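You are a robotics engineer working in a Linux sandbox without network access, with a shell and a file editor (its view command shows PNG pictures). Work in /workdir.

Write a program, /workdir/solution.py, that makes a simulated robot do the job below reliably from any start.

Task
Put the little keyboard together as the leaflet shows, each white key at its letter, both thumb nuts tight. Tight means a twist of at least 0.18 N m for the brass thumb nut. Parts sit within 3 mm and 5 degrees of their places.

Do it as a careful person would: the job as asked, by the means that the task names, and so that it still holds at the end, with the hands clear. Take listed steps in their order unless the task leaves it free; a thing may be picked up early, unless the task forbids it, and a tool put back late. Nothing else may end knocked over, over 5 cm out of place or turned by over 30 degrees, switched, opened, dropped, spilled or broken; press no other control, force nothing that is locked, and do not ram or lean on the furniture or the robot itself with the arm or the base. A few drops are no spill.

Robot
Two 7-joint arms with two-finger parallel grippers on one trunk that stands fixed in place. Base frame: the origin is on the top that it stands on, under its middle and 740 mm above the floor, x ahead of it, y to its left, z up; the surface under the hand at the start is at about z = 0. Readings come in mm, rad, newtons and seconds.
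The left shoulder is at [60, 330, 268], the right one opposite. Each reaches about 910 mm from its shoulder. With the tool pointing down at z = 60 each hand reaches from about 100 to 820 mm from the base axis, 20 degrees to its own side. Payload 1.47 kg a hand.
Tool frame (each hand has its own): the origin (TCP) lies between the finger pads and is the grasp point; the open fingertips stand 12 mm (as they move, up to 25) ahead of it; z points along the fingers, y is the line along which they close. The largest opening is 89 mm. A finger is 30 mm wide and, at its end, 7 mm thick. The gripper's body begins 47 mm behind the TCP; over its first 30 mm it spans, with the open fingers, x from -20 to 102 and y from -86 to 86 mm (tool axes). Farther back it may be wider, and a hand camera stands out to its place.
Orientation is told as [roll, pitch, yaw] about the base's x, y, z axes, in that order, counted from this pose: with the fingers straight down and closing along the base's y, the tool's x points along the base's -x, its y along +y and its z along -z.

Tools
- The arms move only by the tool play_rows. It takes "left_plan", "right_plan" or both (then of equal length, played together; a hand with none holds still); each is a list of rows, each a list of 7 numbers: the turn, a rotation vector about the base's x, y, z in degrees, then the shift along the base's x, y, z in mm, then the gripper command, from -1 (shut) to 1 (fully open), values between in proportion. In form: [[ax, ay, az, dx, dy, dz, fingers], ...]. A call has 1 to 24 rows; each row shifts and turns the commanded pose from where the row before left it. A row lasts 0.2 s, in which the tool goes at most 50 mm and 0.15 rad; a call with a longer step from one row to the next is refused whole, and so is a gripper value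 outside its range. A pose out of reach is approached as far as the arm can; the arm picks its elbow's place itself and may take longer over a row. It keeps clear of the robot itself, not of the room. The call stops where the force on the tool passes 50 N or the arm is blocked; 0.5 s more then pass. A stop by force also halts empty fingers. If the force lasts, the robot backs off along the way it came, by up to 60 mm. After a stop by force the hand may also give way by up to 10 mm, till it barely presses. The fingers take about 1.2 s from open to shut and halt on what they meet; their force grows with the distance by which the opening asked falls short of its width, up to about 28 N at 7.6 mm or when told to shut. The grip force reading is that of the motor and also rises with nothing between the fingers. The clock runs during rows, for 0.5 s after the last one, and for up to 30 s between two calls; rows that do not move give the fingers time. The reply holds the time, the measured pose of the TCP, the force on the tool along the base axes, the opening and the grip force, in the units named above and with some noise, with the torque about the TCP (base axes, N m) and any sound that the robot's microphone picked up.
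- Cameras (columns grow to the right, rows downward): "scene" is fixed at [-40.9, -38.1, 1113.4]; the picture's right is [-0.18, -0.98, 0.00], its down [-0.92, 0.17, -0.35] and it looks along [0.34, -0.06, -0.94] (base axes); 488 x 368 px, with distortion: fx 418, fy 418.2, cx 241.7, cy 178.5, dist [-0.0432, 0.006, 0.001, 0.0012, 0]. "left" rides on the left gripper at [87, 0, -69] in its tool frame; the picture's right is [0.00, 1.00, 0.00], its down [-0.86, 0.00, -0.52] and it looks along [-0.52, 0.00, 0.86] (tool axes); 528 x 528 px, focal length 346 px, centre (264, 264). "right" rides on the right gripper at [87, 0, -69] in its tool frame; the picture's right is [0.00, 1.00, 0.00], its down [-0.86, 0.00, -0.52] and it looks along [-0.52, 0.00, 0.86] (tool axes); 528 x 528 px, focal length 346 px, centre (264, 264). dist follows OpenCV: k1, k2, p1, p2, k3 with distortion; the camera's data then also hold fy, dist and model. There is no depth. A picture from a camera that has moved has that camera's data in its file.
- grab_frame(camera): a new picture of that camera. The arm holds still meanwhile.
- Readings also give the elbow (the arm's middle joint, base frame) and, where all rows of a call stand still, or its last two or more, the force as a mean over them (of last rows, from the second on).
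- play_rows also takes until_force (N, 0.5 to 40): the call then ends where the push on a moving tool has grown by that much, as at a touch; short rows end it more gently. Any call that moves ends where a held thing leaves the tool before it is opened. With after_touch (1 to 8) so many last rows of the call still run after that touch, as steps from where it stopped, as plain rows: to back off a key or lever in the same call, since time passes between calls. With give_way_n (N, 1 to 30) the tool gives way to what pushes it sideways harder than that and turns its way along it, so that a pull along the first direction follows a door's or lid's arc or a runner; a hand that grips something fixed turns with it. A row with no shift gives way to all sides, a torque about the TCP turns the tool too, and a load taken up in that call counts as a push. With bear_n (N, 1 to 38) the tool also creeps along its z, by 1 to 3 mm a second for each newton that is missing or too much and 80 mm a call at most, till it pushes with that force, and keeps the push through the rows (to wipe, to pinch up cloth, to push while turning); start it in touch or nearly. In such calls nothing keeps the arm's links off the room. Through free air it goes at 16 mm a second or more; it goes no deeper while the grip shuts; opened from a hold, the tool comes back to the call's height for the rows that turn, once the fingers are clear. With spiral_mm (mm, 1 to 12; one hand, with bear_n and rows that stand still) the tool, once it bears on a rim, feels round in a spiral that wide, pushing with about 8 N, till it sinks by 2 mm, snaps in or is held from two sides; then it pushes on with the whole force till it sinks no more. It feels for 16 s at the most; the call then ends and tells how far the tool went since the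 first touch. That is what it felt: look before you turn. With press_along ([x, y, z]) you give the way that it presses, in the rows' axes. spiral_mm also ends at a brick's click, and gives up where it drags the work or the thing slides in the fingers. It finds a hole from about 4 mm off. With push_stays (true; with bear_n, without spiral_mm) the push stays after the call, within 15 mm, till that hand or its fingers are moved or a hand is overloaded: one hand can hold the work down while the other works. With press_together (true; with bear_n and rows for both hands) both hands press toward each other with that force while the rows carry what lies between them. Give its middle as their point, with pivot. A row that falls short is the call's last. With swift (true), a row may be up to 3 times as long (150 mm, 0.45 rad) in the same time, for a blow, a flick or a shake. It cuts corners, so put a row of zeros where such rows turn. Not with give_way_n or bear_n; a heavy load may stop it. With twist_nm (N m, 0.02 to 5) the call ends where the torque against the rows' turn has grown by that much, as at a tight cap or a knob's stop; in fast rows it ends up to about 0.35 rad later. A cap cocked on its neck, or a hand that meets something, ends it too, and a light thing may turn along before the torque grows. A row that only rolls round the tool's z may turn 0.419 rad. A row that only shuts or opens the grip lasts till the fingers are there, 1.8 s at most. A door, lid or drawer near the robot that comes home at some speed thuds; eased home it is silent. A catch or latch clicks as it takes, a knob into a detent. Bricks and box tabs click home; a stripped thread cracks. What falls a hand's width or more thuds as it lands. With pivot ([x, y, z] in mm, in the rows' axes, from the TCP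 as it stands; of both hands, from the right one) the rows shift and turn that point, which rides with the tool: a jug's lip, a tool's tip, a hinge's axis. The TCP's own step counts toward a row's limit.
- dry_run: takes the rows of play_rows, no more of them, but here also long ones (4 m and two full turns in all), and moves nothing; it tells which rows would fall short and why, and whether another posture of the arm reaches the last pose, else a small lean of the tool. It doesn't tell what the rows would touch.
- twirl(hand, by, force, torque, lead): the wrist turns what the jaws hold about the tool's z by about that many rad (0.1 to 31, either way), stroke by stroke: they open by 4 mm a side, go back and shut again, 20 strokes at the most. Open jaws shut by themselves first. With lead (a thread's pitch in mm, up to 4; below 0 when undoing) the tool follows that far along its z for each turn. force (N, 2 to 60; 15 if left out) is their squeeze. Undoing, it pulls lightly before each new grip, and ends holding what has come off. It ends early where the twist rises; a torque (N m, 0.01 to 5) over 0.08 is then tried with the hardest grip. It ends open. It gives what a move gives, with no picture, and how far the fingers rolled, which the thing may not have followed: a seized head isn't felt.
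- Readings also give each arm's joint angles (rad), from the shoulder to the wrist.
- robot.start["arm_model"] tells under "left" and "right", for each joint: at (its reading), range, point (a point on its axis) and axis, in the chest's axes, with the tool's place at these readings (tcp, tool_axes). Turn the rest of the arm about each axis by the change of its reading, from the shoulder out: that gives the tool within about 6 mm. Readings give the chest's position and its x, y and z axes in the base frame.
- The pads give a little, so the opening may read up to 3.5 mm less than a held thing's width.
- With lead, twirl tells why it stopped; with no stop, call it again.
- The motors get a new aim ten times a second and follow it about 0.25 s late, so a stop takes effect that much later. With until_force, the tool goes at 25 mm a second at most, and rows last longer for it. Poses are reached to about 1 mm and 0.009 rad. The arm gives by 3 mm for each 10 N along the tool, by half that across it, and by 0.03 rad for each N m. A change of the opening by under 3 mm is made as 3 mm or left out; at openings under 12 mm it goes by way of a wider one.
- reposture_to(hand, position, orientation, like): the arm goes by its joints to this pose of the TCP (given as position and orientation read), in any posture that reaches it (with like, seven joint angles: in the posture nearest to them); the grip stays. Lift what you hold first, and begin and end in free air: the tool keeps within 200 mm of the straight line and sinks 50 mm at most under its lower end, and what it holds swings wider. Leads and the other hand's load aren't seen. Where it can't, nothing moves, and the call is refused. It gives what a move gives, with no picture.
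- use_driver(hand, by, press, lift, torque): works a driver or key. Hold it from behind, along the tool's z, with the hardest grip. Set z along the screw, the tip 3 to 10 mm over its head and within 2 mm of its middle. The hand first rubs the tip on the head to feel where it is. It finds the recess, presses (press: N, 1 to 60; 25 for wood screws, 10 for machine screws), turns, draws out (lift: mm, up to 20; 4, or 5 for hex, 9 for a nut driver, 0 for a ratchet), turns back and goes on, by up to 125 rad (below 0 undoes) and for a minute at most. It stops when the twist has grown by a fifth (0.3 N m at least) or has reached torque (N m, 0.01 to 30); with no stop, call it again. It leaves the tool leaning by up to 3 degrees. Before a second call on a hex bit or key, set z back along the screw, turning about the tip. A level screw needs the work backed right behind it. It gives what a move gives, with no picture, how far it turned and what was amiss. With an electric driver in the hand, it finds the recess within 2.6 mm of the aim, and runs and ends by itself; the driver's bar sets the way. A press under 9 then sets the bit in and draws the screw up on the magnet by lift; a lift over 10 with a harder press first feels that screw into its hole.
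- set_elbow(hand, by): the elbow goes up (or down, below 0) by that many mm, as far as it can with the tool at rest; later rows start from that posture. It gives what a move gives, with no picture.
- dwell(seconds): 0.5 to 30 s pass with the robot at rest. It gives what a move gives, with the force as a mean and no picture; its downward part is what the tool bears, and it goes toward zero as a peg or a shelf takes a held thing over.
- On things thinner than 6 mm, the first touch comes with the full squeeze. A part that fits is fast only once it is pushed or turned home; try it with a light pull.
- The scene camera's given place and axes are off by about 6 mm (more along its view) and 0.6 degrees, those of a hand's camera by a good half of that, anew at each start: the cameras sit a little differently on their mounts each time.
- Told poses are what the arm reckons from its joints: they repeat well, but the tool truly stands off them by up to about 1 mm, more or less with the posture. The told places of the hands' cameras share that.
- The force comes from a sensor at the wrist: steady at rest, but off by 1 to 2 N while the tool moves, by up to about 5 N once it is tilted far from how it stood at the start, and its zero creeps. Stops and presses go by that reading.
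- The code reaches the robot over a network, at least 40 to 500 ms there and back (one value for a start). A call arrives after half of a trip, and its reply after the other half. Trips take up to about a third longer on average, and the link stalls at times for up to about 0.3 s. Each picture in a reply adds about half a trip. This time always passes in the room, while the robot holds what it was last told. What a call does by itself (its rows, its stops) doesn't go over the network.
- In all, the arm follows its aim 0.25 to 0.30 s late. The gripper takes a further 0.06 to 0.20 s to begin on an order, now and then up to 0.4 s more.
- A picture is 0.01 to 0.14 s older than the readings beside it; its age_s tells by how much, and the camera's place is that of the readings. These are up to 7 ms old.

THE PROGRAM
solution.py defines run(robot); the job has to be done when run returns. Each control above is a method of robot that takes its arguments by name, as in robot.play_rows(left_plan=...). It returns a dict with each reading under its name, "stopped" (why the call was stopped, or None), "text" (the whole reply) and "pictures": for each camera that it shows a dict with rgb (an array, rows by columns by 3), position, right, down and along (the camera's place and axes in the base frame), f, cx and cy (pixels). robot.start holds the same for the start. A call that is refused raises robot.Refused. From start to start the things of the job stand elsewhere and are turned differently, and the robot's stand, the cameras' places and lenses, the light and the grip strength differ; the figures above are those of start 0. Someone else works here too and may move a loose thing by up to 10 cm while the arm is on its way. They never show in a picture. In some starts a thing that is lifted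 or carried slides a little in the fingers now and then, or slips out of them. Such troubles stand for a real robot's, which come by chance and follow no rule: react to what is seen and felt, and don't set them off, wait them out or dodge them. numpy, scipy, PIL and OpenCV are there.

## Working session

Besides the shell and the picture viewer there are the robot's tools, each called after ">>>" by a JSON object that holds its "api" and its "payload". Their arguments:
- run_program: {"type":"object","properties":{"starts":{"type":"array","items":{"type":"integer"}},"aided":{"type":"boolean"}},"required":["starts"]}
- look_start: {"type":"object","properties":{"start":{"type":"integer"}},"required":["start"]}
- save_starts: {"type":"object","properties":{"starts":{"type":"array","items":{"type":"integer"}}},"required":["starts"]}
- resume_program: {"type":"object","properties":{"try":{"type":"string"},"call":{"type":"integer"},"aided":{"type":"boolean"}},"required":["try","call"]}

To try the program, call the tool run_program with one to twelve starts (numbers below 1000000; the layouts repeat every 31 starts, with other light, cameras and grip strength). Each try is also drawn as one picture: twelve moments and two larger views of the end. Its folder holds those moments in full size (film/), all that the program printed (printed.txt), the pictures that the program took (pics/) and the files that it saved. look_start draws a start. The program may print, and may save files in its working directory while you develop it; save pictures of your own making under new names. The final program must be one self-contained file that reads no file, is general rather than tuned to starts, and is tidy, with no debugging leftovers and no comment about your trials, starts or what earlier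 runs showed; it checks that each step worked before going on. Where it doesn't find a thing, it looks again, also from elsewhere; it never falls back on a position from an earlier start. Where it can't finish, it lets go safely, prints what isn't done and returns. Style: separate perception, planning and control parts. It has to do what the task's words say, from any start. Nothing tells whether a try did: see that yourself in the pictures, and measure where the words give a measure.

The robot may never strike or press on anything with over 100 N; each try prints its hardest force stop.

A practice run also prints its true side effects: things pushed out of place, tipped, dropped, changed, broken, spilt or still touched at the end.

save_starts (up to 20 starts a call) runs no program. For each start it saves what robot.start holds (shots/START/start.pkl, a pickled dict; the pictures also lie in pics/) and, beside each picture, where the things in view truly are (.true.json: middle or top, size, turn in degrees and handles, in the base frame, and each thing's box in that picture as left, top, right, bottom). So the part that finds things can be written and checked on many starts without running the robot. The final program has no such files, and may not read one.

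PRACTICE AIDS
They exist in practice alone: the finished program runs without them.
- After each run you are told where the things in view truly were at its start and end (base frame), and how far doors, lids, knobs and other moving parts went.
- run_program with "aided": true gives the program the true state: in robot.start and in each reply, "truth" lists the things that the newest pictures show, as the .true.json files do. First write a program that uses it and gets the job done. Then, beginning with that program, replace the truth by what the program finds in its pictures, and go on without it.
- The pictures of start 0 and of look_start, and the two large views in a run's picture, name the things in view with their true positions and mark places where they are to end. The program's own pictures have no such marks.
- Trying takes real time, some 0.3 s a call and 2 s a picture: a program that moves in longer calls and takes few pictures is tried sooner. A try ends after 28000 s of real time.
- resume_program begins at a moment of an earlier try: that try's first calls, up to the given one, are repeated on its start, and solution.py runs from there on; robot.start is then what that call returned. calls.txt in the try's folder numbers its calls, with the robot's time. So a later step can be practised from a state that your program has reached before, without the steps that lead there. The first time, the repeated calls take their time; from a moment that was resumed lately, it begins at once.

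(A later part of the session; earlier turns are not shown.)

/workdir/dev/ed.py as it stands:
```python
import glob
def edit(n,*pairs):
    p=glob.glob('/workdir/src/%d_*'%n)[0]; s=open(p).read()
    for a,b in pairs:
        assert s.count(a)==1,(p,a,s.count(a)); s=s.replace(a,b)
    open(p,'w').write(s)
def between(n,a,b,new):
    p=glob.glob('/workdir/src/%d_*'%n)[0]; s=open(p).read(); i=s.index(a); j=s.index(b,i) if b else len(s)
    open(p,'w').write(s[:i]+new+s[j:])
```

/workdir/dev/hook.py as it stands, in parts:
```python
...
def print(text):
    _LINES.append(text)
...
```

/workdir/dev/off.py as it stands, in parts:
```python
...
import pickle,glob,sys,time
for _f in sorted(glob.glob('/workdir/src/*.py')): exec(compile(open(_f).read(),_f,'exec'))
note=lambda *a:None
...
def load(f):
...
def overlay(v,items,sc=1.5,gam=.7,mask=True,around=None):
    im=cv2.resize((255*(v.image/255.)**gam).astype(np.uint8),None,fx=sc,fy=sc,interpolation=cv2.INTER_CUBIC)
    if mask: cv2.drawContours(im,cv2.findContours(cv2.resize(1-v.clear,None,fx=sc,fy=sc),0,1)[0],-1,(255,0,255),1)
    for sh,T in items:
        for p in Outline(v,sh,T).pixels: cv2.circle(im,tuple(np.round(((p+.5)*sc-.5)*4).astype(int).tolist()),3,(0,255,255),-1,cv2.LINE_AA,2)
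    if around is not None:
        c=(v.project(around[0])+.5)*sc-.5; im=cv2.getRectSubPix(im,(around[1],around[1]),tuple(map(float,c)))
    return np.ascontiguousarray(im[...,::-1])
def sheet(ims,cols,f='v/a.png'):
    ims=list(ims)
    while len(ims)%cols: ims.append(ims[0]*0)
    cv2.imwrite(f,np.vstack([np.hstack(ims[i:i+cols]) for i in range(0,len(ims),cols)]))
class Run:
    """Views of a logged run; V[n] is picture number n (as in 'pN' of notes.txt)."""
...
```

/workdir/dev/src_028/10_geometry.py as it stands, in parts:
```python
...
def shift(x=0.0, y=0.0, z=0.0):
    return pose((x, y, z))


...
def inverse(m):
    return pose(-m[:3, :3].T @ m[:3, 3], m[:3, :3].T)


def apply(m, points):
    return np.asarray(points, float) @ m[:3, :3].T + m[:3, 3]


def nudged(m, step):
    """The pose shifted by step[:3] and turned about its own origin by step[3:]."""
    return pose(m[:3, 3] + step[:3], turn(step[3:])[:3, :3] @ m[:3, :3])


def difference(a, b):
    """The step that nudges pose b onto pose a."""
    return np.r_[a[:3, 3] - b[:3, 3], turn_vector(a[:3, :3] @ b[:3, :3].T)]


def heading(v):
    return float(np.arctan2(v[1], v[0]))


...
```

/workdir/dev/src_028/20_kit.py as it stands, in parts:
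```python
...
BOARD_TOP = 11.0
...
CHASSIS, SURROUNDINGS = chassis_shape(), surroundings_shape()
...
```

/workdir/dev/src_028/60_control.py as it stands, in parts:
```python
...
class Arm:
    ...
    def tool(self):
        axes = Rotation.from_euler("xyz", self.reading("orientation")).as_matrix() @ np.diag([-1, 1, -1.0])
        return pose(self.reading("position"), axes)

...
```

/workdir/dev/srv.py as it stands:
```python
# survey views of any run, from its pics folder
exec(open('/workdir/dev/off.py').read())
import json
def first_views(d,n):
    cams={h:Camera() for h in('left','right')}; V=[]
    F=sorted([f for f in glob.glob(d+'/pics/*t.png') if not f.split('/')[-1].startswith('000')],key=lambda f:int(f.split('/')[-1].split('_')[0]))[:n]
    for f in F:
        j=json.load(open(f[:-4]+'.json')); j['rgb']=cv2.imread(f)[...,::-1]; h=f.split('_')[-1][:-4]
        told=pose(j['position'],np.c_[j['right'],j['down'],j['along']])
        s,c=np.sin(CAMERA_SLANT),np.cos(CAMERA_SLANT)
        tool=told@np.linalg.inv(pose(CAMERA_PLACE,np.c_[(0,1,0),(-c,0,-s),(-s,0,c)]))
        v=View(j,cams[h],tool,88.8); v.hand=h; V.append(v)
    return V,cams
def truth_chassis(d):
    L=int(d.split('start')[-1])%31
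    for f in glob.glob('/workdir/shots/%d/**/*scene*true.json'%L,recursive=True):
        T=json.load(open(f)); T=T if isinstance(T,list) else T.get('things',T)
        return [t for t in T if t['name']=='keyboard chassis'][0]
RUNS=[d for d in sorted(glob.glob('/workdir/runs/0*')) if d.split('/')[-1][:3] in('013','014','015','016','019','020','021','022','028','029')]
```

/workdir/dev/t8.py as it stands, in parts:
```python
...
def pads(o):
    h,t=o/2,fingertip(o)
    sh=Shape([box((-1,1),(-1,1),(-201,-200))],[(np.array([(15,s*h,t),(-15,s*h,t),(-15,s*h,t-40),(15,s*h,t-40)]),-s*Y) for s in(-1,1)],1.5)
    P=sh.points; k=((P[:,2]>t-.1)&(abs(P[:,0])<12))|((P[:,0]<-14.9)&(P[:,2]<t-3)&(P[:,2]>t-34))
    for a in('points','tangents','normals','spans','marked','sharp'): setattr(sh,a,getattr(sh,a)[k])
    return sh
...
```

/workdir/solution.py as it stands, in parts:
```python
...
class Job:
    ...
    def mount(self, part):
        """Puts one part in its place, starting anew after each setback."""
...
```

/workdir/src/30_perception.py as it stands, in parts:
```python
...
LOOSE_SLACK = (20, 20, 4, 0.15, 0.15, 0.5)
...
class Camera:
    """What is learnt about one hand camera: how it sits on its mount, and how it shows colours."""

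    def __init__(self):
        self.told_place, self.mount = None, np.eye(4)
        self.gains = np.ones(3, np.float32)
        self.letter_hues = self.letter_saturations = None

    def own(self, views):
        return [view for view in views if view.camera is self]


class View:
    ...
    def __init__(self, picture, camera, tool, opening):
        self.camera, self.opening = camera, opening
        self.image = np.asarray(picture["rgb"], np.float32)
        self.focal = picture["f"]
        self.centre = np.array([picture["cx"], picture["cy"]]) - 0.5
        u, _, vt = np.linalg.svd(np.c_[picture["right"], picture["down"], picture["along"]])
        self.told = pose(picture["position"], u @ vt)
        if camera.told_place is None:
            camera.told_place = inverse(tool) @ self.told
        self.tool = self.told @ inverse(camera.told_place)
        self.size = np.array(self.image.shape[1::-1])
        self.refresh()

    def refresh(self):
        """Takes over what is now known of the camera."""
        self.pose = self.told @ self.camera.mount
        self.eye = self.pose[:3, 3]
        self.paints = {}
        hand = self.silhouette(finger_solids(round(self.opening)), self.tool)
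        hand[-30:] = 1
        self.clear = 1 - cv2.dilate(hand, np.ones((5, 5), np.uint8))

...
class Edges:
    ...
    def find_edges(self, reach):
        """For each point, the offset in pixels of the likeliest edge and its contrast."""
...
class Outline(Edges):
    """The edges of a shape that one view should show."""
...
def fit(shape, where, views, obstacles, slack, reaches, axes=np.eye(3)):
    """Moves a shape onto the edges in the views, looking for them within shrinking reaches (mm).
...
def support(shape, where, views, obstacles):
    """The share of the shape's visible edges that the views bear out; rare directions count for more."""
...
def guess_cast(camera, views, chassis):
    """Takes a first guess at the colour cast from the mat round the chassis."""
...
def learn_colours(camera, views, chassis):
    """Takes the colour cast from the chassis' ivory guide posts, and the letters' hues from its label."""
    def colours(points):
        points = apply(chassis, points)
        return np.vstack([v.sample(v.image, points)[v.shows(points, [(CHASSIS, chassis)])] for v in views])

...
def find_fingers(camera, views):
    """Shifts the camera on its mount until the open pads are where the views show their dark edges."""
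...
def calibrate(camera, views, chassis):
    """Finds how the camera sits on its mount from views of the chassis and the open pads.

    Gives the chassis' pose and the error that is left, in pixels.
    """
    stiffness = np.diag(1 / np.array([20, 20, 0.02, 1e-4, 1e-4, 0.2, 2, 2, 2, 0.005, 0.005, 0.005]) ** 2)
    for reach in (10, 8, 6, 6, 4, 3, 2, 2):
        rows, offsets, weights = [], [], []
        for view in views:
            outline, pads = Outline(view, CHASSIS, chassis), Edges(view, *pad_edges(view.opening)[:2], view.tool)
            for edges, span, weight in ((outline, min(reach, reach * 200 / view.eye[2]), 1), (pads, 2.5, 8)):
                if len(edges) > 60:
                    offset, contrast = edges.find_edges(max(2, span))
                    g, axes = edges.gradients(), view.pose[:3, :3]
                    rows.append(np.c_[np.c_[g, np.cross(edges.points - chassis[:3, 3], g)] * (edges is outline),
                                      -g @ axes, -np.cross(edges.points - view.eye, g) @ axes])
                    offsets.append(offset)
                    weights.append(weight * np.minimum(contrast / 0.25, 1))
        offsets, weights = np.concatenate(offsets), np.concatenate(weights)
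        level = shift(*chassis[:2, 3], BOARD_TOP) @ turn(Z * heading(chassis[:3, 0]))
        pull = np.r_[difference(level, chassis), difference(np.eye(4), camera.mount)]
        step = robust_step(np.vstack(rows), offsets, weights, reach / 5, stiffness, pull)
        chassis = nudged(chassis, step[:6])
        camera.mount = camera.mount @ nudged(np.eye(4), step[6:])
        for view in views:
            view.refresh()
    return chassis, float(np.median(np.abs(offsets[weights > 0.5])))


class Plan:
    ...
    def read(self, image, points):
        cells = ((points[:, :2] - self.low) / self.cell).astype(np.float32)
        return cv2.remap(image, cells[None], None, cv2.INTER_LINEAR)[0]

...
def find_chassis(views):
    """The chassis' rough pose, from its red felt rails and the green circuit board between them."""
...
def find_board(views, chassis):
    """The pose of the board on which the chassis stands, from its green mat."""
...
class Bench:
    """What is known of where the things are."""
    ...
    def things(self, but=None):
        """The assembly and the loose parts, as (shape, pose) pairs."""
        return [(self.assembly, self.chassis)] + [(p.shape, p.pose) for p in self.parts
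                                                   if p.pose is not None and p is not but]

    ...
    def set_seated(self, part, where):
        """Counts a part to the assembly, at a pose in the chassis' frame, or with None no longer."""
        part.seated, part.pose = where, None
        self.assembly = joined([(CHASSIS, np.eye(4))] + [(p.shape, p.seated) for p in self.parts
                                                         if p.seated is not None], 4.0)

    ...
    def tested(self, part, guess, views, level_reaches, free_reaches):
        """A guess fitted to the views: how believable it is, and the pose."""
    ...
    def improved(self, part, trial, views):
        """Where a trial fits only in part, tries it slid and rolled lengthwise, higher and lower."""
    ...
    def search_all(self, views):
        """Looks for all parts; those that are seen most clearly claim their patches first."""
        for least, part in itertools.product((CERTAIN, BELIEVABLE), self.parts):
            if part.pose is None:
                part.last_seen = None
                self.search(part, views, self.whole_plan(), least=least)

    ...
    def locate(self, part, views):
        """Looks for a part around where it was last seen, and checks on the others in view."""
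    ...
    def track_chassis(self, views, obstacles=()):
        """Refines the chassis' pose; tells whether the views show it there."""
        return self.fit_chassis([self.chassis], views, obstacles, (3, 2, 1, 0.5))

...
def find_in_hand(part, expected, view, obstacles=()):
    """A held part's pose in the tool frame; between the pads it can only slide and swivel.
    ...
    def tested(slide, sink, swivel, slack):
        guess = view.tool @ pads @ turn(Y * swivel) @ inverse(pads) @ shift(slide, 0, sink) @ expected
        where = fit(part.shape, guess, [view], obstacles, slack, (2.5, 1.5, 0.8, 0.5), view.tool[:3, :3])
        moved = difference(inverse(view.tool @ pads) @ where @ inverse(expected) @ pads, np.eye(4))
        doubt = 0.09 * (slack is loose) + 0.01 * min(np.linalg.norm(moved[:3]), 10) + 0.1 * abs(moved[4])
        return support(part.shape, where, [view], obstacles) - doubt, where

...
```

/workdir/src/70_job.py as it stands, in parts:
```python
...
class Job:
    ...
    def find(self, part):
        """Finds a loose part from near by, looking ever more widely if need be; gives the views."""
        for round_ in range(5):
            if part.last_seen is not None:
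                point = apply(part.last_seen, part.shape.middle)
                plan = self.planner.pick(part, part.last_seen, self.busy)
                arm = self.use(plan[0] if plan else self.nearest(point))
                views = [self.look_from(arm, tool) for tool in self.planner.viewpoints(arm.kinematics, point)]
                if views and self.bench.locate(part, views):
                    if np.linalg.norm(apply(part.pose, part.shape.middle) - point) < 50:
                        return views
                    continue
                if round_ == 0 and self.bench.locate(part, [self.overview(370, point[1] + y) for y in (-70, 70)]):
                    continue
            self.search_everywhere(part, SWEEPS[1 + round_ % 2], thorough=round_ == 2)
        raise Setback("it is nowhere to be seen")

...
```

View /workdir/v/a.png

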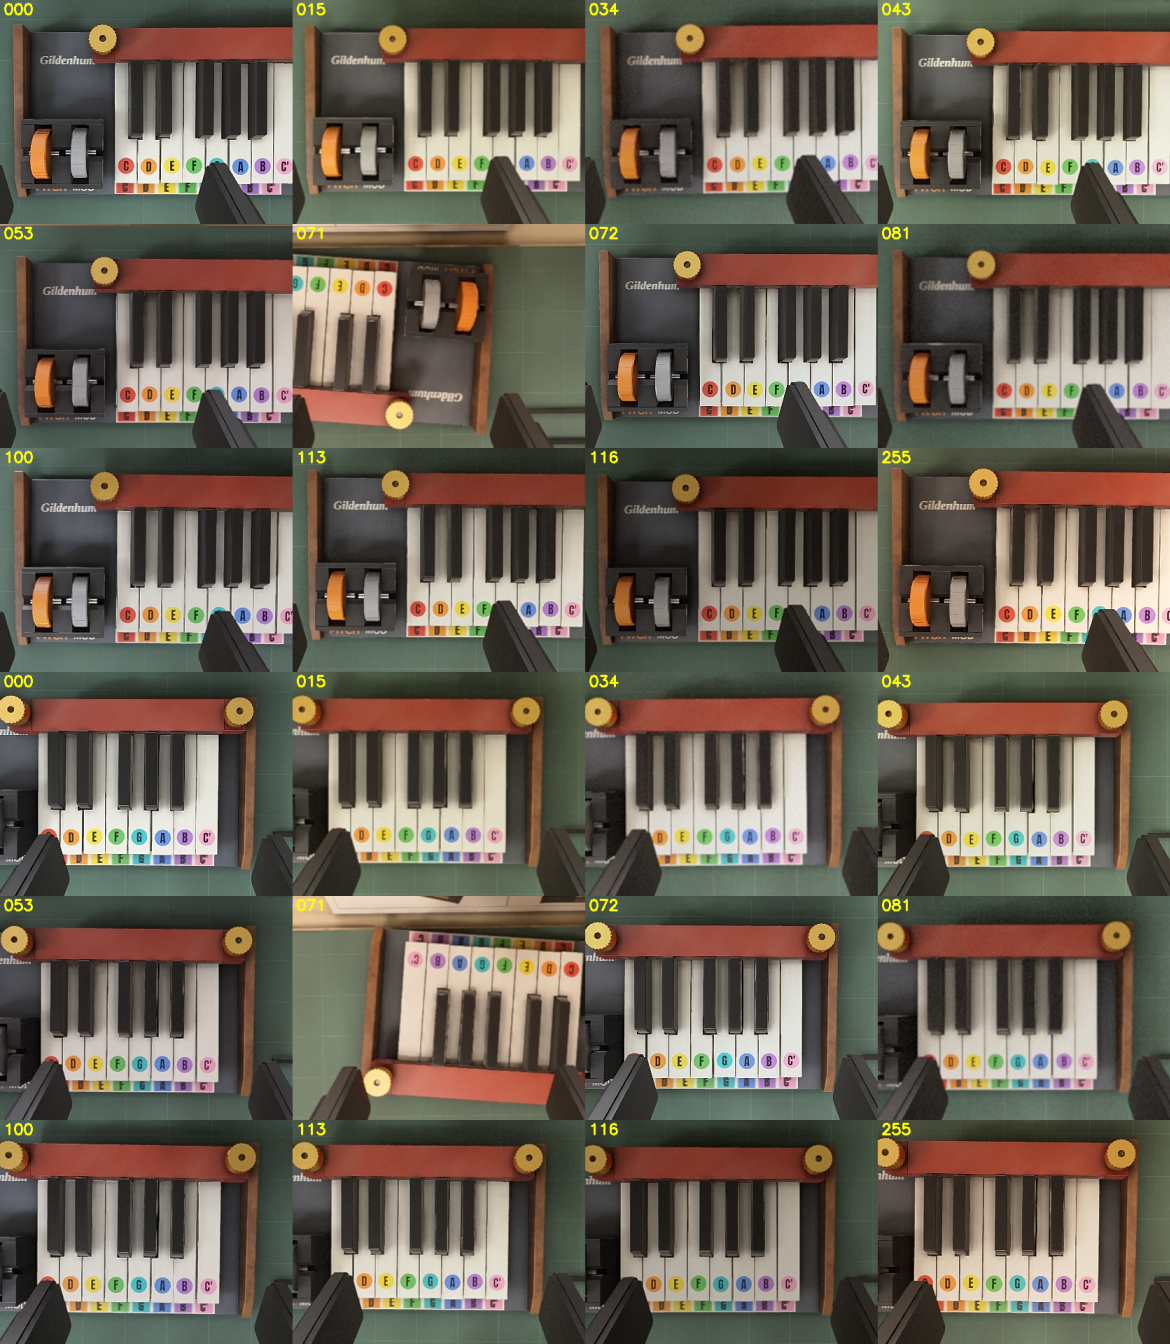

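```bash
cd /workdir; python3 - <<'EOF'
import json,glob,cv2,numpy as np
F=sorted(glob.glob('runs/036_start2071/pics/*t.json'),key=lambda f:int(f.split('/')[-1].split('_')[0]))
print(' '.join('%d(%d,%d)'%(i,*json.load(open(F[i]))['position'][:2]) for i in [*range(77,86),*range(130,136),*range(170,176)]))
cv2.imwrite('v/a.png',np.hstack([cv2.resize(cv2.imread(F[i][:-4]+'png'),(330,330),interpolation=cv2.INTER_AREA) for i in range(79,83)]))
EOF
awk '/^class Bench/,/def search_assembly/' src/30_perception.py
```

```text
77(401,-33) 78(400,-33) 79(400,-33) 80(597,-619) 81(642,-510) 82(570,-431) 83(580,-312) 84(600,-616) 85(645,-508) 130(643,-508) 131(569,-429) 132(579,-309) 133(600,-617) 134(645,-509) 135(571,-430) 170(588,-420) 171(600,-616) 172(644,-508) 173(555,-533) 174(587,-420) 175(598,-621)
class Bench:
    """What is known of where the things are."""

    def __init__(self):
        self.parts = kit()
        self.board = self.chassis = None
        self.assembly = CHASSIS

    def things(self, but=None):
        """The assembly and the loose parts, as (shape, pose) pairs."""
        return [(self.assembly, self.chassis)] + [(p.shape, p.pose) for p in self.parts
                                                   if p.pose is not None and p is not but]

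    def things_near(self, point, but=None):
        return [(shape, where) for shape, where in self.things(but)
                if shape.distance(apply(inverse(where), [point]))[0] < 110]

    def obstacles(self, but=None):
        return self.things(but) + [(SURROUNDINGS, self.board), (STAND, np.eye(4))]

    def set_seated(self, part, where):
        """Counts a part to the assembly, at a pose in the chassis' frame, or with None no longer."""
        part.seated, part.pose = where, None
        self.assembly = joined([(CHASSIS, np.eye(4))] + [(p.shape, p.seated) for p in self.parts
                                                         if p.seated is not None], 4.0)

    def swap_twins(self, part):
        """Lets each loose part that is just like this one stand for the next."""
        twins = [p for p in self.parts if p.seated is None and (p.paint, p.letter) == (part.paint, part.letter)]
        for twin, place in zip(twins, [(p.pose, p.last_seen) for p in twins[1:] + twins[:1]]):
            twin.pose, twin.last_seen = place

    def board_margin(self, points):
        """How far points lie within the board's edge."""
        return (np.array(BOARD_SIZE) / 2 - np.abs(apply(inverse(self.board), points)[..., :2])).min(-1)

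    def on_chassis(self, points):
        return (np.abs(apply(inverse(self.chassis), points)[..., :2]) < CHASSIS.high[:2]).all(-1)

    def settled(self, part, where, tipping=0.4):
        """The pose let down onto the bench, the board or the assembly; a long part may tip lengthwise."""
        points, middle = apply(where, part.shape.points), apply(where, part.shape.middle)
        feet = apply(inverse(self.chassis), points * (1, 1, 0))
        ground = np.maximum(BOARD_TOP * (self.board_margin(points) > 3),
                            100 * self.assembly.leaves(feet, np.zeros_like(feet) + 100 * Z))
        along = unit(where[:3, np.argmax(part.shape.high - part.shape.low)] * (1, 1, 0))
        slopes = np.linspace(-tipping, tipping, 81) if part.axis is None else np.zeros(1)
        lifts = (ground - points[:, 2] - np.outer(slopes, (points - middle) @ along)).max(1)
        tipped = turn(np.cross(along, Z) * slopes[lifts.argmin()])
        return pose(middle + Z * lifts.min()) @ tipped @ pose(-middle) @ where

    def patches(self, part, views, plan, count):
        """The likeliest unclaimed patches of the part's paint, as poses on the bench."""
        ground = BOARD_TOP * (self.board_margin(plan.points) > 0)
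        height = cv2.GaussianBlur(ground, (0, 0), 10 / plan.cell) + 0.6 * np.ptp(part.shape.corners[:, 2])
        free = [1 - cv2.dilate(sum(v.silhouette(shape.solids, where) for shape, where in self.things(part)),
                               np.ones((3, 3), np.uint8)).clip(0, 1) for v in views]
        image = plan.mosaic(views, [v.paint(part.paint) * f for v, f in zip(views, free)], height)
        if part.letter:
            sticker = plan.mosaic(views, [v.paint(part.letter) * f for v, f in zip(views, free)], height + 7)
            image = np.maximum(image, sticker)
            sticker = cv2.dilate(cv2.GaussianBlur(sticker, (0, 0), 4 / plan.cell), np.ones((5, 5), np.uint8))
        headings = np.radians(np.arange(0, 180, 3) if part.axis is None else [0])
        matches = [plan.match(image, patch_pattern(*size), size[0] / 2 + 16, headings) for size in part.footprints]
        response, bearing = np.take_along_axis(np.array(matches), np.argmax(matches, 0)[None, :1], 0)[0]
        response[self.on_chassis(plan.points) | (self.board_margin(plan.points) < -190)] = 0
        for shape, where in self.obstacles()[-2:]:
            likely = response > 0.15
            response[likely] *= shape.distance(apply(inverse(where), plan.points[likely] + 20 * Z)) > 0
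        found = []
        while len(found) < 12 and response.max() > 0.15:
            best = np.unravel_index(response.argmax(), response.shape)
            patch, merit = pose(plan.points[best]) @ turn(Z * bearing[best]), response[best]
            if part.letter:
                ends = apply(patch, np.outer((-1, 1), X) * (STICKER_Y - part.shape.middle[1]))
                merit *= 1 + 3 * plan.read(sticker, ends).max()
            found.append((merit, patch))
            local = np.abs(apply(inverse(patch), plan.points))
            response[(local[..., 0] < 0.7 * part.footprints[0][0]) & (local[..., 1] < part.footprints[0][1])] = 0
        return [patch for _, patch in sorted(found, key=lambda f: -f[0])[:count]]

    def tested(self, part, guess, views, level_reaches, free_reaches):
        """A guess fitted to the views: how believable it is, and the pose."""
        place = apply(guess, part.shape.middle)
        near = self.things_near(place, part)
        where = fit(part.shape, guess, views, near, LEVEL_SLACK, level_reaches)
        where = fit(part.shape, where, views, near, LOOSE_SLACK, free_reaches)
        if part.axis is not None and abs(where[2, :3] @ part.axis) < 0.99:
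            up, spoke = where[2, :3], np.roll(part.axis, 2)
            where = where @ turn(part.axis * np.arctan2(np.cross(spoke, up) @ part.axis, spoke @ up))
        obstacles = self.obstacles(part)
        sunk = np.any([shape.distance(apply(inverse(at) @ where, part.core)) < 0 for shape, at in obstacles], 0)
        afloat = max(0, gap([(part.shape, where)], obstacles) - 5)
        colours = min(1, 2 * paint_share(part, where, views, near)) * sticker_agreement(part, where, views, near)
        doubt = part.doubt + CLUTTER * self.on_chassis(place) + sunk.mean() + 0.03 * afloat
        if part.telltale:
            doubt += 0.5 * max(0, support(part.telltale, where, views, near) - 0.15)
        return support(part.shape, where, views, near) * colours - doubt, where

    def improved(self, part, trial, views):
        """Where a trial fits only in part, tries it slid and rolled lengthwise, higher and lower."""
        along, middle = np.eye(3)[np.argmax(part.shape.high - part.shape.low)], pose(part.shape.middle)
        changes = ([pose(along * slide) for slide in (-21, -13, -6, 6, 13, 21)]
                   + [middle @ turn(along * roll) @ inverse(middle) for roll in (-0.9, -0.45, 0.45, 0.9, np.pi)])
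        reached = 0.2
        while reached + 0.02 < trial[0] < CERTAIN:
            reached, where = trial
            guesses = [where @ change for change in changes] + [shift(z=rise) @ where for rise in (-8, 0, 8)]
            trial = best_of([trial] + [self.tested(part, guess, views, (), (5, 4, 3, 2, 1)) for guess in guesses])
        return trial

    def search(self, part, views, plan, guesses=(), least=BELIEVABLE):
        """Looks for a part at some guessed poses and within a plan; tells whether it was found."""
        trials = [self.improved(part, self.tested(part, guess, views, (4,), (4, 3, 2, 1)), views) for guess in guesses]
        for patch in self.patches(part, views, plan, 4):
            seeing = [v for v in views if v.shows(circle(patch[:3, 3] + 20 * Z, 20)).mean() > 0.7]
            seeing = sorted(seeing, key=lambda v: np.linalg.norm(v.eye - patch[:3, 3]))[:3]
            rests = [self.settled(part, patch @ rest @ pose(-part.shape.middle), tipping) for rest in part.rests
                     for tipping in ((0.4, 0) if abs(self.board_margin(patch[:3, 3])) < 20 else (0.4,))]
            rough = sorted((self.tested(part, r, seeing, (9, 6, 4), (4, 2)) for r in rests), key=lambda t: -t[0])
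            for _, where in rough[:3]:
                trials += [self.tested(part, pose(patch[:3, 0] * slide) @ where, seeing, (), (4, 3, 2, 1))
                           for slide in (0, -6, 6, -13, 13)]
            if best_of(trials)[0] > CERTAIN:
                break
        return self.believe(part, trials, least)

    @staticmethod
    def believe(part, trials, least):
        """Takes the best trial as the part's pose if it is good enough, else at most as a place to look."""
        belief, where = best_of(trials)
        part.belief = belief  #DEV
        note("search", part.name, belief, where, part)  #DEV
        part.pose = where if belief > least else None
        if belief > (0.3 if part.last_seen is None else BELIEVABLE):
            part.last_seen = where
        return part.pose is not None

    def search_all(self, views):
        """Looks for all parts; those that are seen most clearly claim their patches first."""
        for least, part in itertools.product((CERTAIN, BELIEVABLE), self.parts):
            if part.pose is None:
                part.last_seen = None
                self.search(part, views, self.whole_plan(), least=least)

    def search_assembly(self, part, views, thorough):
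```

View /workdir/v/a.png

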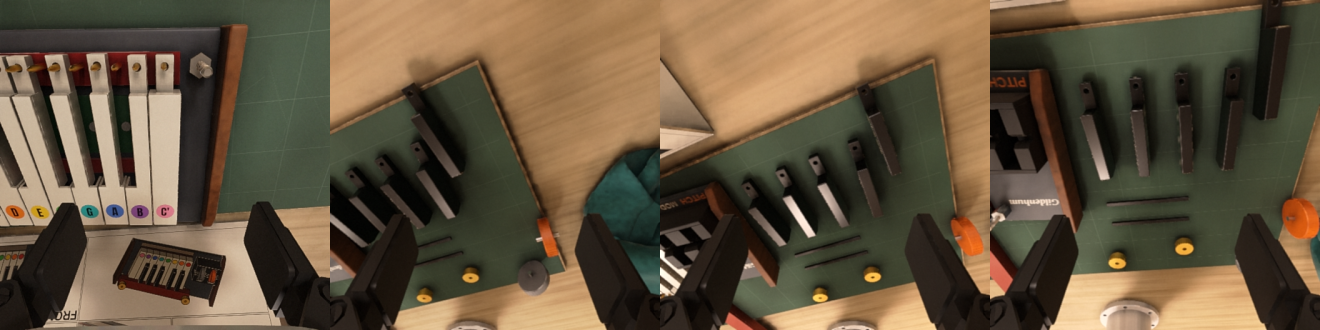

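```bash
cd /workdir; awk '/    def locate/,/    def still_there/' src/30_perception.py; grep -n "def whole_plan" -A4 src/30_perception.py
cat > dev/t34.py <<'EOF'
# replay survey of a final run, then the black-key views
exec(open('/workdir/dev/srv.py').read())
V,c=first_views('/workdir/runs/036_start2071',176)
hi=[v for v in V[:16] if v.eye[2]>380]; ch=find_chassis(hi)
for cam in c.values(): guess_cast(cam,cam.own(hi),ch); find_fingers(cam,cam.own(hi))
ch=find_chassis(hi)
for h in('right','left'):
    ch,e=calibrate(c[h],c[h].own(V[:len(hi)+8]),ch); learn_colours(c[h],c[h].own(V[:len(hi)+8]),ch); print(h,e,c[h].gains)
for v in V: v.refresh()
b=Bench(); b.chassis=ch; b.board=find_board(hi,ch); b.search_all(hi)
for p in b.parts:
    if p.paint=='black': print(p.name,round(p.belief,2),p.pose is not None,None if p.last_seen is None else apply(p.last_seen,p.shape.middle).round())
pickle.dump(([(p.pose,p.last_seen) for p in b.parts],b.chassis,b.board,{h:vars(c[h]) for h in c}),open('/tmp/t34.pkl','wb'))
p=[p for p in b.parts if p.name=='black key 1'][0]
for i in (80,82,84,86):
    near=b.improved(p,b.tested(p,p.last_seen,V[i:i+2],(4,),(4,3,2,1)),V[i:i+2])
    r=b.locate(p,V[i:i+2]); print(i,'near %.2f'%near[0],apply(near[1],p.shape.middle).round(),'->',r,round(p.belief,2),apply(p.last_seen,p.shape.middle).round())
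EOF
time python3 dev/t34.py
```

```text
    def locate(self, part, views):
        """Looks for a part around where it was last seen, and checks on the others in view."""
        x, y, _ = apply(part.last_seen, part.shape.middle)
        plan, gone = Plan((x - 260, y - 260), (x + 260, y + 260), 2), []
        for other in self.parts:
            if other is not part and other.pose is not None and all(
                    v.shows(apply(other.pose, other.core)).mean() > 0.8 for v in views):
                belief, where = self.tested(other, other.pose, views, (3,), (3, 2, 1))
                other.pose = where if belief > BELIEVABLE - 0.15 else None
                gone += [other] * (other.pose is None)
        found = self.search(part, views, plan, [part.last_seen])
        for other in gone:
            self.search(other, views, plan)
        return found

    def still_there(self, part, earlier, view):
668:    def whole_plan(self):
669-        x, y = self.board[:2, 3]
670-        return Plan((20, y - 680), (x + 360, y + 680), 2)
671-
672-    def locate(self, part, views):
right 0.741450771689415 [0.90061903 1.         1.1560736 ]
left 0.31874576956033707 [0.89898854 1.         1.1574124 ]
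black key 1 0.64 True [ 544. -532.   29.]
black key 2 0.52 False [ 493. -456.   26.]
black key 3 0.52 False [ 493. -456.   26.]
black key 4 0.52 False [ 493. -456.   26.]
black key 5 0.52 False [ 493. -456.   26.]
80 near 0.81 [ 546. -531.   28.] -> True 0.81 [ 546. -531.   28.]
82 near 0.66 [ 545. -531.   28.] -> True 0.66 [ 545. -531.   28.]
84 near 0.83 [ 546. -531.   28.] -> True 0.83 [ 546. -531.   28.]
86 near 0.64 [ 545. -531.   28.] -> True 0.68 [ 492. -499.   28.]
real	1m57.496s
user	1m50.830s
sys	0m3.914s
```

```bash
cd /workdir; cat >> dev/srv.py <<'EOF'
def survey_views(d,n=20):
    V,c=first_views(d,n); k=next(i for i,v in enumerate(V) if v.eye[2]<380); hi=V[:k]; ch=find_chassis(hi[:4]); E={}
    for cam in c.values(): guess_cast(cam,cam.own(hi[:4]),ch); find_fingers(cam,cam.own(hi))
    ch=find_chassis(hi)
    for h in('right','left'):
        m0=c[h].mount[:3,3].copy(); ch,e=calibrate(c[h],c[h].own(V[:k+8]),ch); learn_colours(c[h],c[h].own(V[:k+8]),ch); E[h]=(e,m0,c[h].mount[:3,3],ch[:3,3])
    for v in V: v.refresh()
    return V,k,c,ch,E
EOF
cat > dev/t35.py <<'EOF'
exec(open('/workdir/dev/srv.py').read())
from multiprocessing import Pool
def one(d): return d.split('start')[-1],survey_views(d)[4]
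R=Pool().map(one,sorted(glob.glob('/workdir/runs/036_*')+glob.glob('/workdir/runs/028_*')))
print(' '.join('%s:%.2f/%.2f'%(n,E['right'][0],E['left'][0]) for n,E in R))
for n,E in R:
    for h in E:
        if E[h][0]>.55: print(n,h,[np.round(x,1).tolist() for x in E[h][1:]],E['left'][3].round(1))
EOF
time python3 dev/t35.py; grep -h "calibrate" runs/01[3-9]*/notes.txt runs/02[01]*/notes.txt | awk '{print $5}' | sort -n | awk '{a[NR]=$1} END{print NR,a[1],a[int(NR/2)],a[int(NR*.9)],a[NR-2],a[NR-1],a[NR]}'
```

```text
248:0.34/0.36 249:0.38/0.44 253:0.28/0.44 254:0.33/0.36 257:0.24/0.27 258:0.31/0.43 260:0.31/0.41 265:0.36/0.48 267:0.34/0.34 269:0.44/0.30 271:0.33/0.33 273:0.42/0.36 2000:0.36/0.31 2015:0.36/0.35 2034:0.36/0.50 2043:0.37/0.33 2053:0.30/0.39 2071:0.74/0.32 2072:0.31/0.29 2081:0.42/0.50 2100:0.41/0.36 2113:0.32/0.33 2116:0.34/0.33 255:0.37/0.32
2071 right [[-0.8, -3.8, -3.0], [-0.9, -4.0, -3.7], [479.5, -157.0, 11.1]] [ 478.4 -158.    11. ]
104 0.20 0.32 0.44 0.52 0.53 0.55
real	0m54.359s
user	1m37.524s
sys	0m6.225s
```

```bash
cd /workdir; awk '/    def find_edges/,/    def gradients/' src/30_perception.py; awk '/^def support/,/^def guess_cast/' src/30_perception.py | head -32
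cat > dev/t36.py <<'EOF'
exec(open('/workdir/dev/srv.py').read())
V,k,c,ch,E=survey_views('/workdir/runs/036_start2071')
for i,v in enumerate(V[:k+8]):
    o=Outline(v,CHASSIS,ch)
    if len(o)>60:
        off,con=o.find_edges(2); print(i,v.hand,v.eye.round(),len(o),'med %.2f'%np.median(np.abs(off[con>.125])),'support %.2f'%support(CHASSIS,ch,[v],()))
sheet([overlay(V[i],[(CHASSIS,ch)]*j,sc=2.2,mask=False,around=(apply(ch,(-40,-30,20)),400)) for i,j in ((3,0),(3,1),(k+2,1))],3)
EOF
python3 dev/t36.py
```

```text
    def find_edges(self, reach):
        """For each point, the offset in pixels of the likeliest edge and its contrast."""
        offsets = np.arange(-reach - 1.5, reach + 1.6, 0.5)
        profile = self.profiles(self.view.image, offsets)
        slope = np.linalg.norm(profile[:, 2:] - profile[:, :-2], axis=2)
        before, here, after = slope[:, :-2], slope[:, 1:-1], slope[:, 2:]
        contrast = here / (np.abs(profile[:, 2:-2].mean(2)) + 25)
        peak = (here >= before) & (here > after) & (contrast > 0.05)
        merit = peak * np.sqrt(contrast) * np.exp(-(offsets[2:-2] / reach) ** 2)
        place = offsets[2:-2] + 0.25 * (before - after) / np.minimum(before - 2 * here + after, -1e-6)
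        best = np.arange(len(self)), merit.argmax(1)
        return place[best] * peak[best], contrast[best] * peak[best]

    def gradients(self):
def support(shape, where, views, obstacles):
    """The share of the shape's visible edges that the views bear out; rare directions count for more."""
    found, sought = 0.0, 5.0
    for view in views:
        outline = Outline(view, shape, where, obstacles)
        if len(outline):
            tolerance = 0.6 + 0.3 * view.scale(outline.points.mean(0))
            offset, contrast = outline.find_edges(2 * tolerance)
            usual = np.cov(np.r_[outline.normals, -outline.normals].T, bias=True) + 0.03 * np.eye(2)
            weights = outline.weights * (outline.normals @ np.linalg.inv(usual) * outline.normals).sum(1) / 2
            found += weights @ (np.minimum(contrast / 0.11, 1) ** 2 / (1 + (offset / tolerance) ** 4))
            sought += weights.sum()
    return found / sought


def best_of(trials):
    """The most believable of some (belief, pose) pairs."""
    return max(trials, key=lambda trial: trial[0], default=(0, None))


def guess_cast(camera, views, chassis):
0 left [367.  80. 424.] 1266 med 0.44 support 0.80
1 left [368. 240. 424.] 214 med 0.53 support 0.60
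2 right [373. -79. 424.] 1563 med 1.40 support 0.30
3 right [ 373. -239.  423.] 1552 med 1.04 support 0.40
4 right [ 374. -400.  424.] 1017 med 0.58 support 0.64
5 right [ 374. -559.  424.] 81 med 0.45 support 0.62
7 right [ 566. -119.  270.] 1512 med 0.65 support 0.65
8 right [ 497. -246.  205.] 1329 med 0.95 support 0.42
9 right [ 565. -119.  205.] 1472 med 0.87 support 0.59
10 right [427. -81. 206.] 1439 med 1.14 support 0.40
11 left [ 521. -206.  273.] 1317 med 0.22 support 0.93
12 left [ 388. -180.  209.] 1468 med 0.28 support 0.90
13 left [ 521. -205.  209.] 1293 med 0.36 support 0.93
14 left [515. -70. 209.] 1276 med 0.31 support 0.91
```

View /workdir/v/a.png

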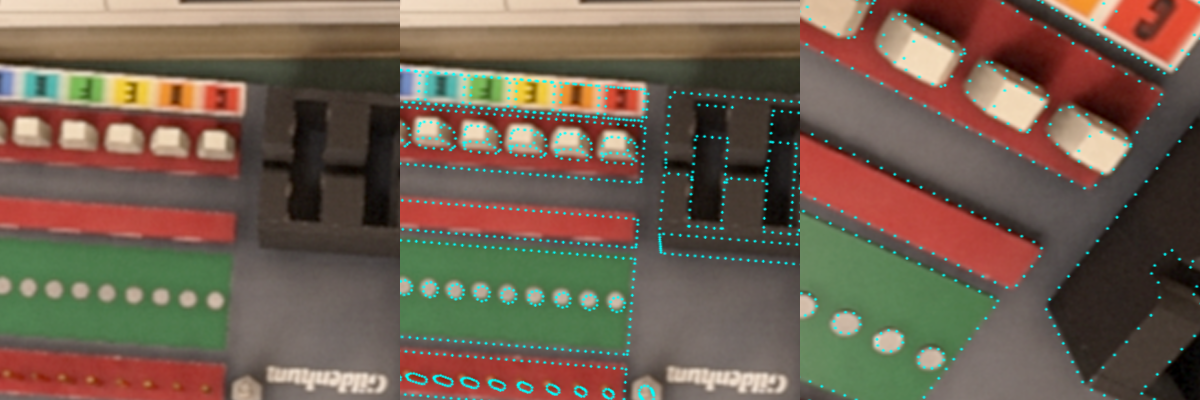

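```bash
cd /workdir; cat > dev/t36.py <<'EOF'
exec(open('/workdir/dev/srv.py').read())
for run in ('2071','2081'):
    V,k,c,ch,E=survey_views('/workdir/runs/036_start'+run); cam=c['right']; W=cam.own(V[:k+8])
    def rep(ch,e): print(run,'%.2f'%e,(difference(cam.mount,np.eye(4))*(1,1,1,1e3,1e3,1e3)).round(1),ch[:2,3].round(1),'%.2f'%np.degrees(heading(ch[:3,0])),[round(support(CHASSIS,ch,[v],()),2).item() for v in W])
    for _ in range(2): ch,e=calibrate(cam,W,ch); rep(ch,e)
    if run=='2071':
        for v in W[:3]+W[-4:]:
            f=fit(CHASSIS,ch,[v],(),LOOSE_SLACK,(4,3,2,2)); print('   ',(difference(f,ch)*(1,1,1,1e3,1e3,1e3)).round(1),round(support(CHASSIS,f,[v],()),2))
    m=cam.mount.copy()
    for bad in (shift(23.5),shift(0,14),shift(14)):
        cam.mount=m.copy(); [v.refresh() for v in W]; c2,e=calibrate(cam,W,ch@bad); rep(c2,e)
EOF
python3 dev/t36.py
```

```text
2071 0.74 [-0.9 -4.  -3.7 -0.9  1.4  6.3] [ 479.5 -157. ] 85.40 [0.55, 0.71, 0.47, 0.24, 0.71, 0.52, 0.48, 0.56]
2071 0.74 [-0.9 -4.  -3.7 -0.9  1.4  6.3] [ 479.5 -157. ] 85.40 [0.55, 0.71, 0.47, 0.24, 0.71, 0.52, 0.48, 0.56]
    [ 0.7  1.4  1.4  7.2 -9.2  3.6] 0.81
    [ 0.5 -0.   1.5 -4.5 -6.1 -1.1] 0.84
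    [-0.6 -1.9 -1.  -7.1 -4.7 -2. ] 0.81
    [-0.   0.   1.6  1.9 -5.2  2. ] 0.9
    [-0.   1.1  1.7 -0.6 -6.3  2.1] 0.92
    [-0.7  0.   1.7 -0.1 -3.4  2.6] 0.92
    [ 0.2  0.1  1.9  0.9 -4.3  2.5] 0.91
2071 0.71 [-0.4 -4.1 -3.7 -1.8 -1.8  7. ] [ 481.6 -130.3] 85.09 [0.45, 0.46, 0.48, 0.11, 0.41, 0.49, 0.33, 0.48]
2071 0.85 [-0.9 -3.8 -3.8  0.4  1.3  5. ] [ 463.7 -155.4] 85.89 [0.22, 0.24, 0.21, 0.14, 0.2, 0.18, 0.2, 0.16]
2071 0.77 [-0.9 -4.  -3.8 -0.6  1.5  6. ] [ 480.4 -143.5] 85.39 [0.42, 0.49, 0.44, 0.23, 0.55, 0.46, 0.38, 0.47]Traceback (most recent call last):
  File "/workdir/dev/t36.py", line 5, in <module>
    for _ in range(2): ch,e=calibrate(cam,W,ch); rep(ch,e)
                                                 ~~~^^^^^^
  File "/workdir/dev/t36.py", line 4, in rep
    def rep(ch,e): print(run,'%.2f'%e,(difference(cam.mount,np.eye(4))*(1,1,1,1e3,1e3,1e3)).round(1),ch[:2,3].round(1),'%.2f'%np.degrees(heading(ch[:3,0])),[round(support(CHASSIS,ch,[v],()),2).item() for v in W])
                                                                                                                                                             ^^^^^^^^^^^^^^^^^^^^^^^^^^^^^^^^^^^^^^^^
AttributeError: 'float' object has no attribute 'item'
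```

```bash
cd /workdir; cp -r src dev/src_030
python3 - <<'EOF'
exec(open('dev/ed.py').read())
edit(30,('''    """What is learnt about one hand camera: how it sits on its mount, and how it shows colours."""
''','''    """What is learnt about one hand camera: how it sits on its mount, and how it shows colours.

    sag: the shift from where its arm is told to be to where it truly is
    """
'''),
('self.told_place, self.mount = None, np.eye(4)','self.told_place, self.mount, self.sag = None, np.eye(4), np.eye(4)'),
('''        self.tool = self.told @ inverse(camera.told_place)
''',''),
('''        self.pose = self.told @ self.camera.mount
''','''        self.pose = self.camera.sag @ self.told @ self.camera.mount
        self.tool = self.camera.sag @ self.told @ inverse(self.camera.told_place)
'''),
('"""Finds how the camera sits on its mount from views of the chassis and the open pads.','"""Finds how the camera sits on its mount, and its arm\'s sag, from views of the chassis and the open pads.'),
('np.array([20, 20, 0.02, 1e-4, 1e-4, 0.2, 2,','np.array([20, 20, 0.5, 1e-4, 1e-4, 0.2, 2,'),
('''        pull = np.r_[difference(level, chassis), difference(np.eye(4), camera.mount)]
''','''        pull = np.r_[difference(camera.sag @ level, chassis), difference(np.eye(4), camera.mount)]
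'''),
('''        chassis = nudged(chassis, step[:6])
''','''        chassis = nudged(chassis, step[:6])
        down = shift(z=BOARD_TOP - chassis[2, 3])
        chassis, camera.sag = down @ chassis, down @ camera.sag
'''))
EOF
sed -i 's/E\[h\]=(e,m0,c\[h\].mount\[:3,3\],ch\[:3,3\])/E[h]=(e,m0,c[h].mount[:3,3],ch[:3,3],c[h].sag[2,3])/' dev/srv.py
cat > dev/t35.py <<'EOF'
exec(open('/workdir/dev/srv.py').read())
from multiprocessing import Pool
def one(d): return d.split('start')[-1],survey_views(d)[4]
R=Pool().map(one,sorted(glob.glob('/workdir/runs/036_*')+glob.glob('/workdir/runs/028_*')+glob.glob('/workdir/runs/013_*')))
print(' '.join('%s:%.2f/%.2f(%+.1f,%+.1f)'%(n,E['right'][0],E['left'][0],E['right'][4],E['left'][4]) for n,E in R))
# compare with the told heights at which the left arm's white keys and the right arm's black keys came down
for n,E in R[:12]:
    try: N=pickle.load(open(glob.glob('/workdir/runs/013_start'+n)[0]+'/log.pkl','rb'))
    except Exception: continue
    out=[]
    for h in('right','left'):
        z=[x[4][2] for x in N[2] if x[0]=='down' and 'key' in x[1] and x[2]==0 and abs(x[4][2])<3 and h+'_plan' in N[1][x[6]-1][1]]
        out.append('%s sag %+.1f told seat %+.1f'%(h,E[h][4],np.median(z) if z else np.nan))
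    print(n,*out)
EOF
time python3 dev/t35.py; awk '/    def track_chassis/,/    def relocate_chassis/' src/30_perception.py
```

```text
187:0.32/0.37(-0.7,-0.9) 190:0.21/0.24(-0.9,-1.1) 191:0.26/0.22(-0.2,-0.7) 195:0.29/0.22(-0.2,-0.0) 196:0.29/0.26(-0.8,-0.7) 198:0.39/0.36(-0.8,-0.6) 201:0.24/0.27(-0.4,-0.3) 204:0.32/0.37(-0.6,-1.0) 207:0.28/0.49(-0.8,+0.4) 209:0.29/0.28(-0.4,-0.9) 211:0.22/0.38(-0.7,-0.6) 214:0.24/0.33(-0.4,-0.2) 248:0.30/0.26(-0.7,-0.9) 249:0.29/0.40(-1.0,-0.7) 253:0.25/0.40(-0.5,-0.7) 254:0.29/0.23(-0.6,-0.9) 257:0.23/0.28(-0.3,-0.3) 258:0.31/0.34(-0.3,-1.1) 260:0.23/0.33(-0.7,-0.7) 265:0.25/0.40(-0.9,+1.4) 267:0.27/0.23(-0.8,-0.9) 269:0.30/0.23(-1.3,-0.7) 271:0.31/0.31(-0.5,-0.5) 273:0.29/0.28(-1.3,-0.9) 2000:0.30/0.25(-0.7,-0.9) 2015:0.35/0.25(-0.1,-0.9) 2034:0.28/0.42(-0.7,-1.0) 2043:0.21/0.26(-1.0,-0.7) 2053:0.28/0.34(-0.5,-1.1) 2071:0.43/0.32(-2.2,-0.0) 2072:0.22/0.22(-0.7,-0.7) 2081:0.31/0.43(-0.9,-0.8) 2100:0.38/0.24(-0.8,-0.9) 2113:0.31/0.31(-0.7,-0.4) 2116:0.23/0.19(-0.8,-0.8) 255:0.30/0.21(-0.8,-0.9)
187 right sag -0.7 told seat -0.2 left sag -0.9 told seat -0.3
190 right sag -0.9 told seat +0.6 left sag -1.1 told seat -0.0
191 right sag -0.2 told seat +0.4 left sag -0.7 told seat +0.8
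195 right sag -0.2 told seat +0.2 left sag -0.0 told seat +0.4
196 right sag -0.8 told seat -0.5 left sag -0.7 told seat -0.2
198 right sag -0.8 told seat -0.8 left sag -0.6 told seat -0.2
201 right sag -0.4 told seat -0.4 left sag -0.3 told seat -0.1
204 right sag -0.6 told seat -0.1 left sag -1.0 told seat +0.9
207 right sag -0.8 told seat -0.1 left sag +0.4 told seat +0.3
209 right sag -0.4 told seat -0.6 left sag -0.9 told seat -0.1
211 right sag -0.7 told seat -0.6 left sag -0.6 told seat +0.1
214 right sag -0.4 told seat -0.0 left sag -0.2 told seat +0.4
    def track_chassis(self, views, obstacles=()):
        """Refines the chassis' pose; tells whether the views show it there."""
        return self.fit_chassis([self.chassis], views, obstacles, (3, 2, 1, 0.5))

    def relocate_chassis(self, view, obstacles):
real	1m26.645s
user	2m24.916s
sys	0m7.709s
```

```bash
cd /workdir
python3 - <<'EOF'
exec(open('dev/ed.py').read())
edit(30,('    sag: the shift from where its arm is told to be to where it truly is\n','    sag: the shift in height that brings its views, with the hand in them, into line with the bench\n'),
("on its mount, and its arm's sag, from","on its mount, and its sag, from"))
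edit(70,('if np.linalg.norm(apply(part.pose, part.shape.middle) - point) < 50:','if round_ > 2 or np.linalg.norm(apply(part.pose, part.shape.middle) - point) < 50:'))
EOF
sed -i "s#glob.glob('/workdir/src/\*.py')#glob.glob(os.environ.get('SRC','/workdir/src')+'/*.py')#" dev/off.py
sed -i 's/c\[h\].sag\[2,3\])/getattr(c[h],"sag",np.eye(4))[2,3])/' dev/srv.py
cat > dev/t37.py <<'EOF'
exec(open('/workdir/dev/srv.py').read())
from multiprocessing import Pool
def one(d):
    V,k,c,ch,E=survey_views(d); R=Run(d.split('/')[-1]); out=[]
    for h in c:
        R.cams[h].mount=c[h].mount
        if hasattr(c[h],'sag'): R.cams[h].sag=c[h].sag
    R.cache={}; b=Bench(); b.chassis=ch; P={p.name:p for p in b.parts}
    last={x[1]:x for x in R.notes if x[0]=='down'}
    for name,x in last.items():
        p=P[name]; v=R[x[5]+1]
        if 'wheel' not in name:
            g=b.chassis@p.seat; g[2,3]+=x[4][2]
            f=find_in_hand(p,inverse(v.tool)@g,v,b.things()[:1])
            if f is not None and b.track_chassis([v],[(p.shape,v.tool@f)]):
                m=v.tool[:3,:3].T@((v.tool@f)[:3,3]-(b.chassis@p.seat)[:3,3])
                out.append((name[:5],*m[:2],support(b.assembly,b.chassis,[v],[(p.shape,v.tool@f)])))
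        b.set_seated(p,p.seat)
    return out
O=sum(Pool().map(one,sorted(glob.glob('/workdir/runs/013_*'))),[])
for kind in sorted({o[0] for o in O}):
    A=np.array([o[1:] for o in O if o[0]==kind]); print(kind,len(A),'median',np.median(A,0).round(2),'sd',(1.48*np.median(np.abs(A-np.median(A,0)),0)).round(2))
EOF
time SRC=/workdir/dev/src_030 python3 dev/t37.py; echo new; python3 dev/t37.py; sed -i 's/round(support(CHASSIS,ch,\[v\],()),2).item()/round(float(support(CHASSIS,ch,[v],())),2)/; s/if run==.2071.:/if 0:/; s/range(2): ch,e/range(1): ch,e/' dev/t36.py; python3 dev/t36.py | cut -c1-130
```

```text
black 55 median [-0.14 -0.3   0.83] sd [0.45 0.26 0.02]
hinge 11 median [-0.65  0.5   0.82] sd [0.52 0.44 0.04]
thumb 22 median [0.08 0.31 0.8 ] sd [0.72 0.41 0.03]
white 95 median [-0.09  0.07  0.85] sd [0.55 0.47 0.04]
new
black 55 median [-0.12 -0.27  0.83] sd [0.45 0.24 0.02]
hinge 11 median [-0.66  0.43  0.81] sd [0.39 0.46 0.05]
thumb 22 median [0.09 0.37 0.81] sd [0.75 0.36 0.04]
white 95 median [-0.04  0.04  0.85] sd [0.56 0.5  0.05]
2071 0.43 [-0.8 -4.  -3.8 -0.7  0.7  6.1] [ 479.4 -156.8] 85.48 [0.57, 0.79, 0.42, 0.24, 0.87, 0.77, 0.71, 0.9]
2071 0.48 [-0.8 -4.  -3.8 -0.8  0.7  6. ] [ 481.1 -133.2] 85.43 [0.45, 0.51, 0.44, 0.12, 0.5, 0.5, 0.42, 0.57]
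2071 0.64 [-0.9 -3.8 -3.8  0.2  1.3  4.9] [ 463.2 -155.4] 85.62 [0.21, 0.24, 0.2, 0.13, 0.23, 0.16, 0.24, 0.23]
2071 0.48 [-0.8 -4.  -3.8 -0.8  0.8  6. ] [ 480.4 -143.2] 85.47 [0.49, 0.56, 0.41, 0.27, 0.62, 0.62, 0.51, 0.61]
2081 0.31 [ 1.4  2.9  3.4  4.9  1.5 -1.9] [445.3 149.7] -90.03 [0.79, 0.72, 0.0, 0.88, 0.88, 0.88, 0.92]
2081 0.41 [ 1.5  2.9  3.4  5.1  1.1 -1.8] [445.3 126.1] -90.11 [0.51, 0.39, 0.0, 0.6, 0.64, 0.6, 0.6]
2081 0.54 [ 1.4  3.2  3.3  7.5  1.4 -2.4] [461.3 150. ] -89.92 [0.31, 0.31, 0.0, 0.38, 0.39, 0.4, 0.37]
2081 0.38 [ 1.4  2.9  3.4  5.1  1.6 -2. ] [445.3 136.3] -90.08 [0.64, 0.37, 0.0, 0.65, 0.67, 0.63, 0.69]
real	1m3.429s
user	1m57.509s
sys	0m5.289s
```

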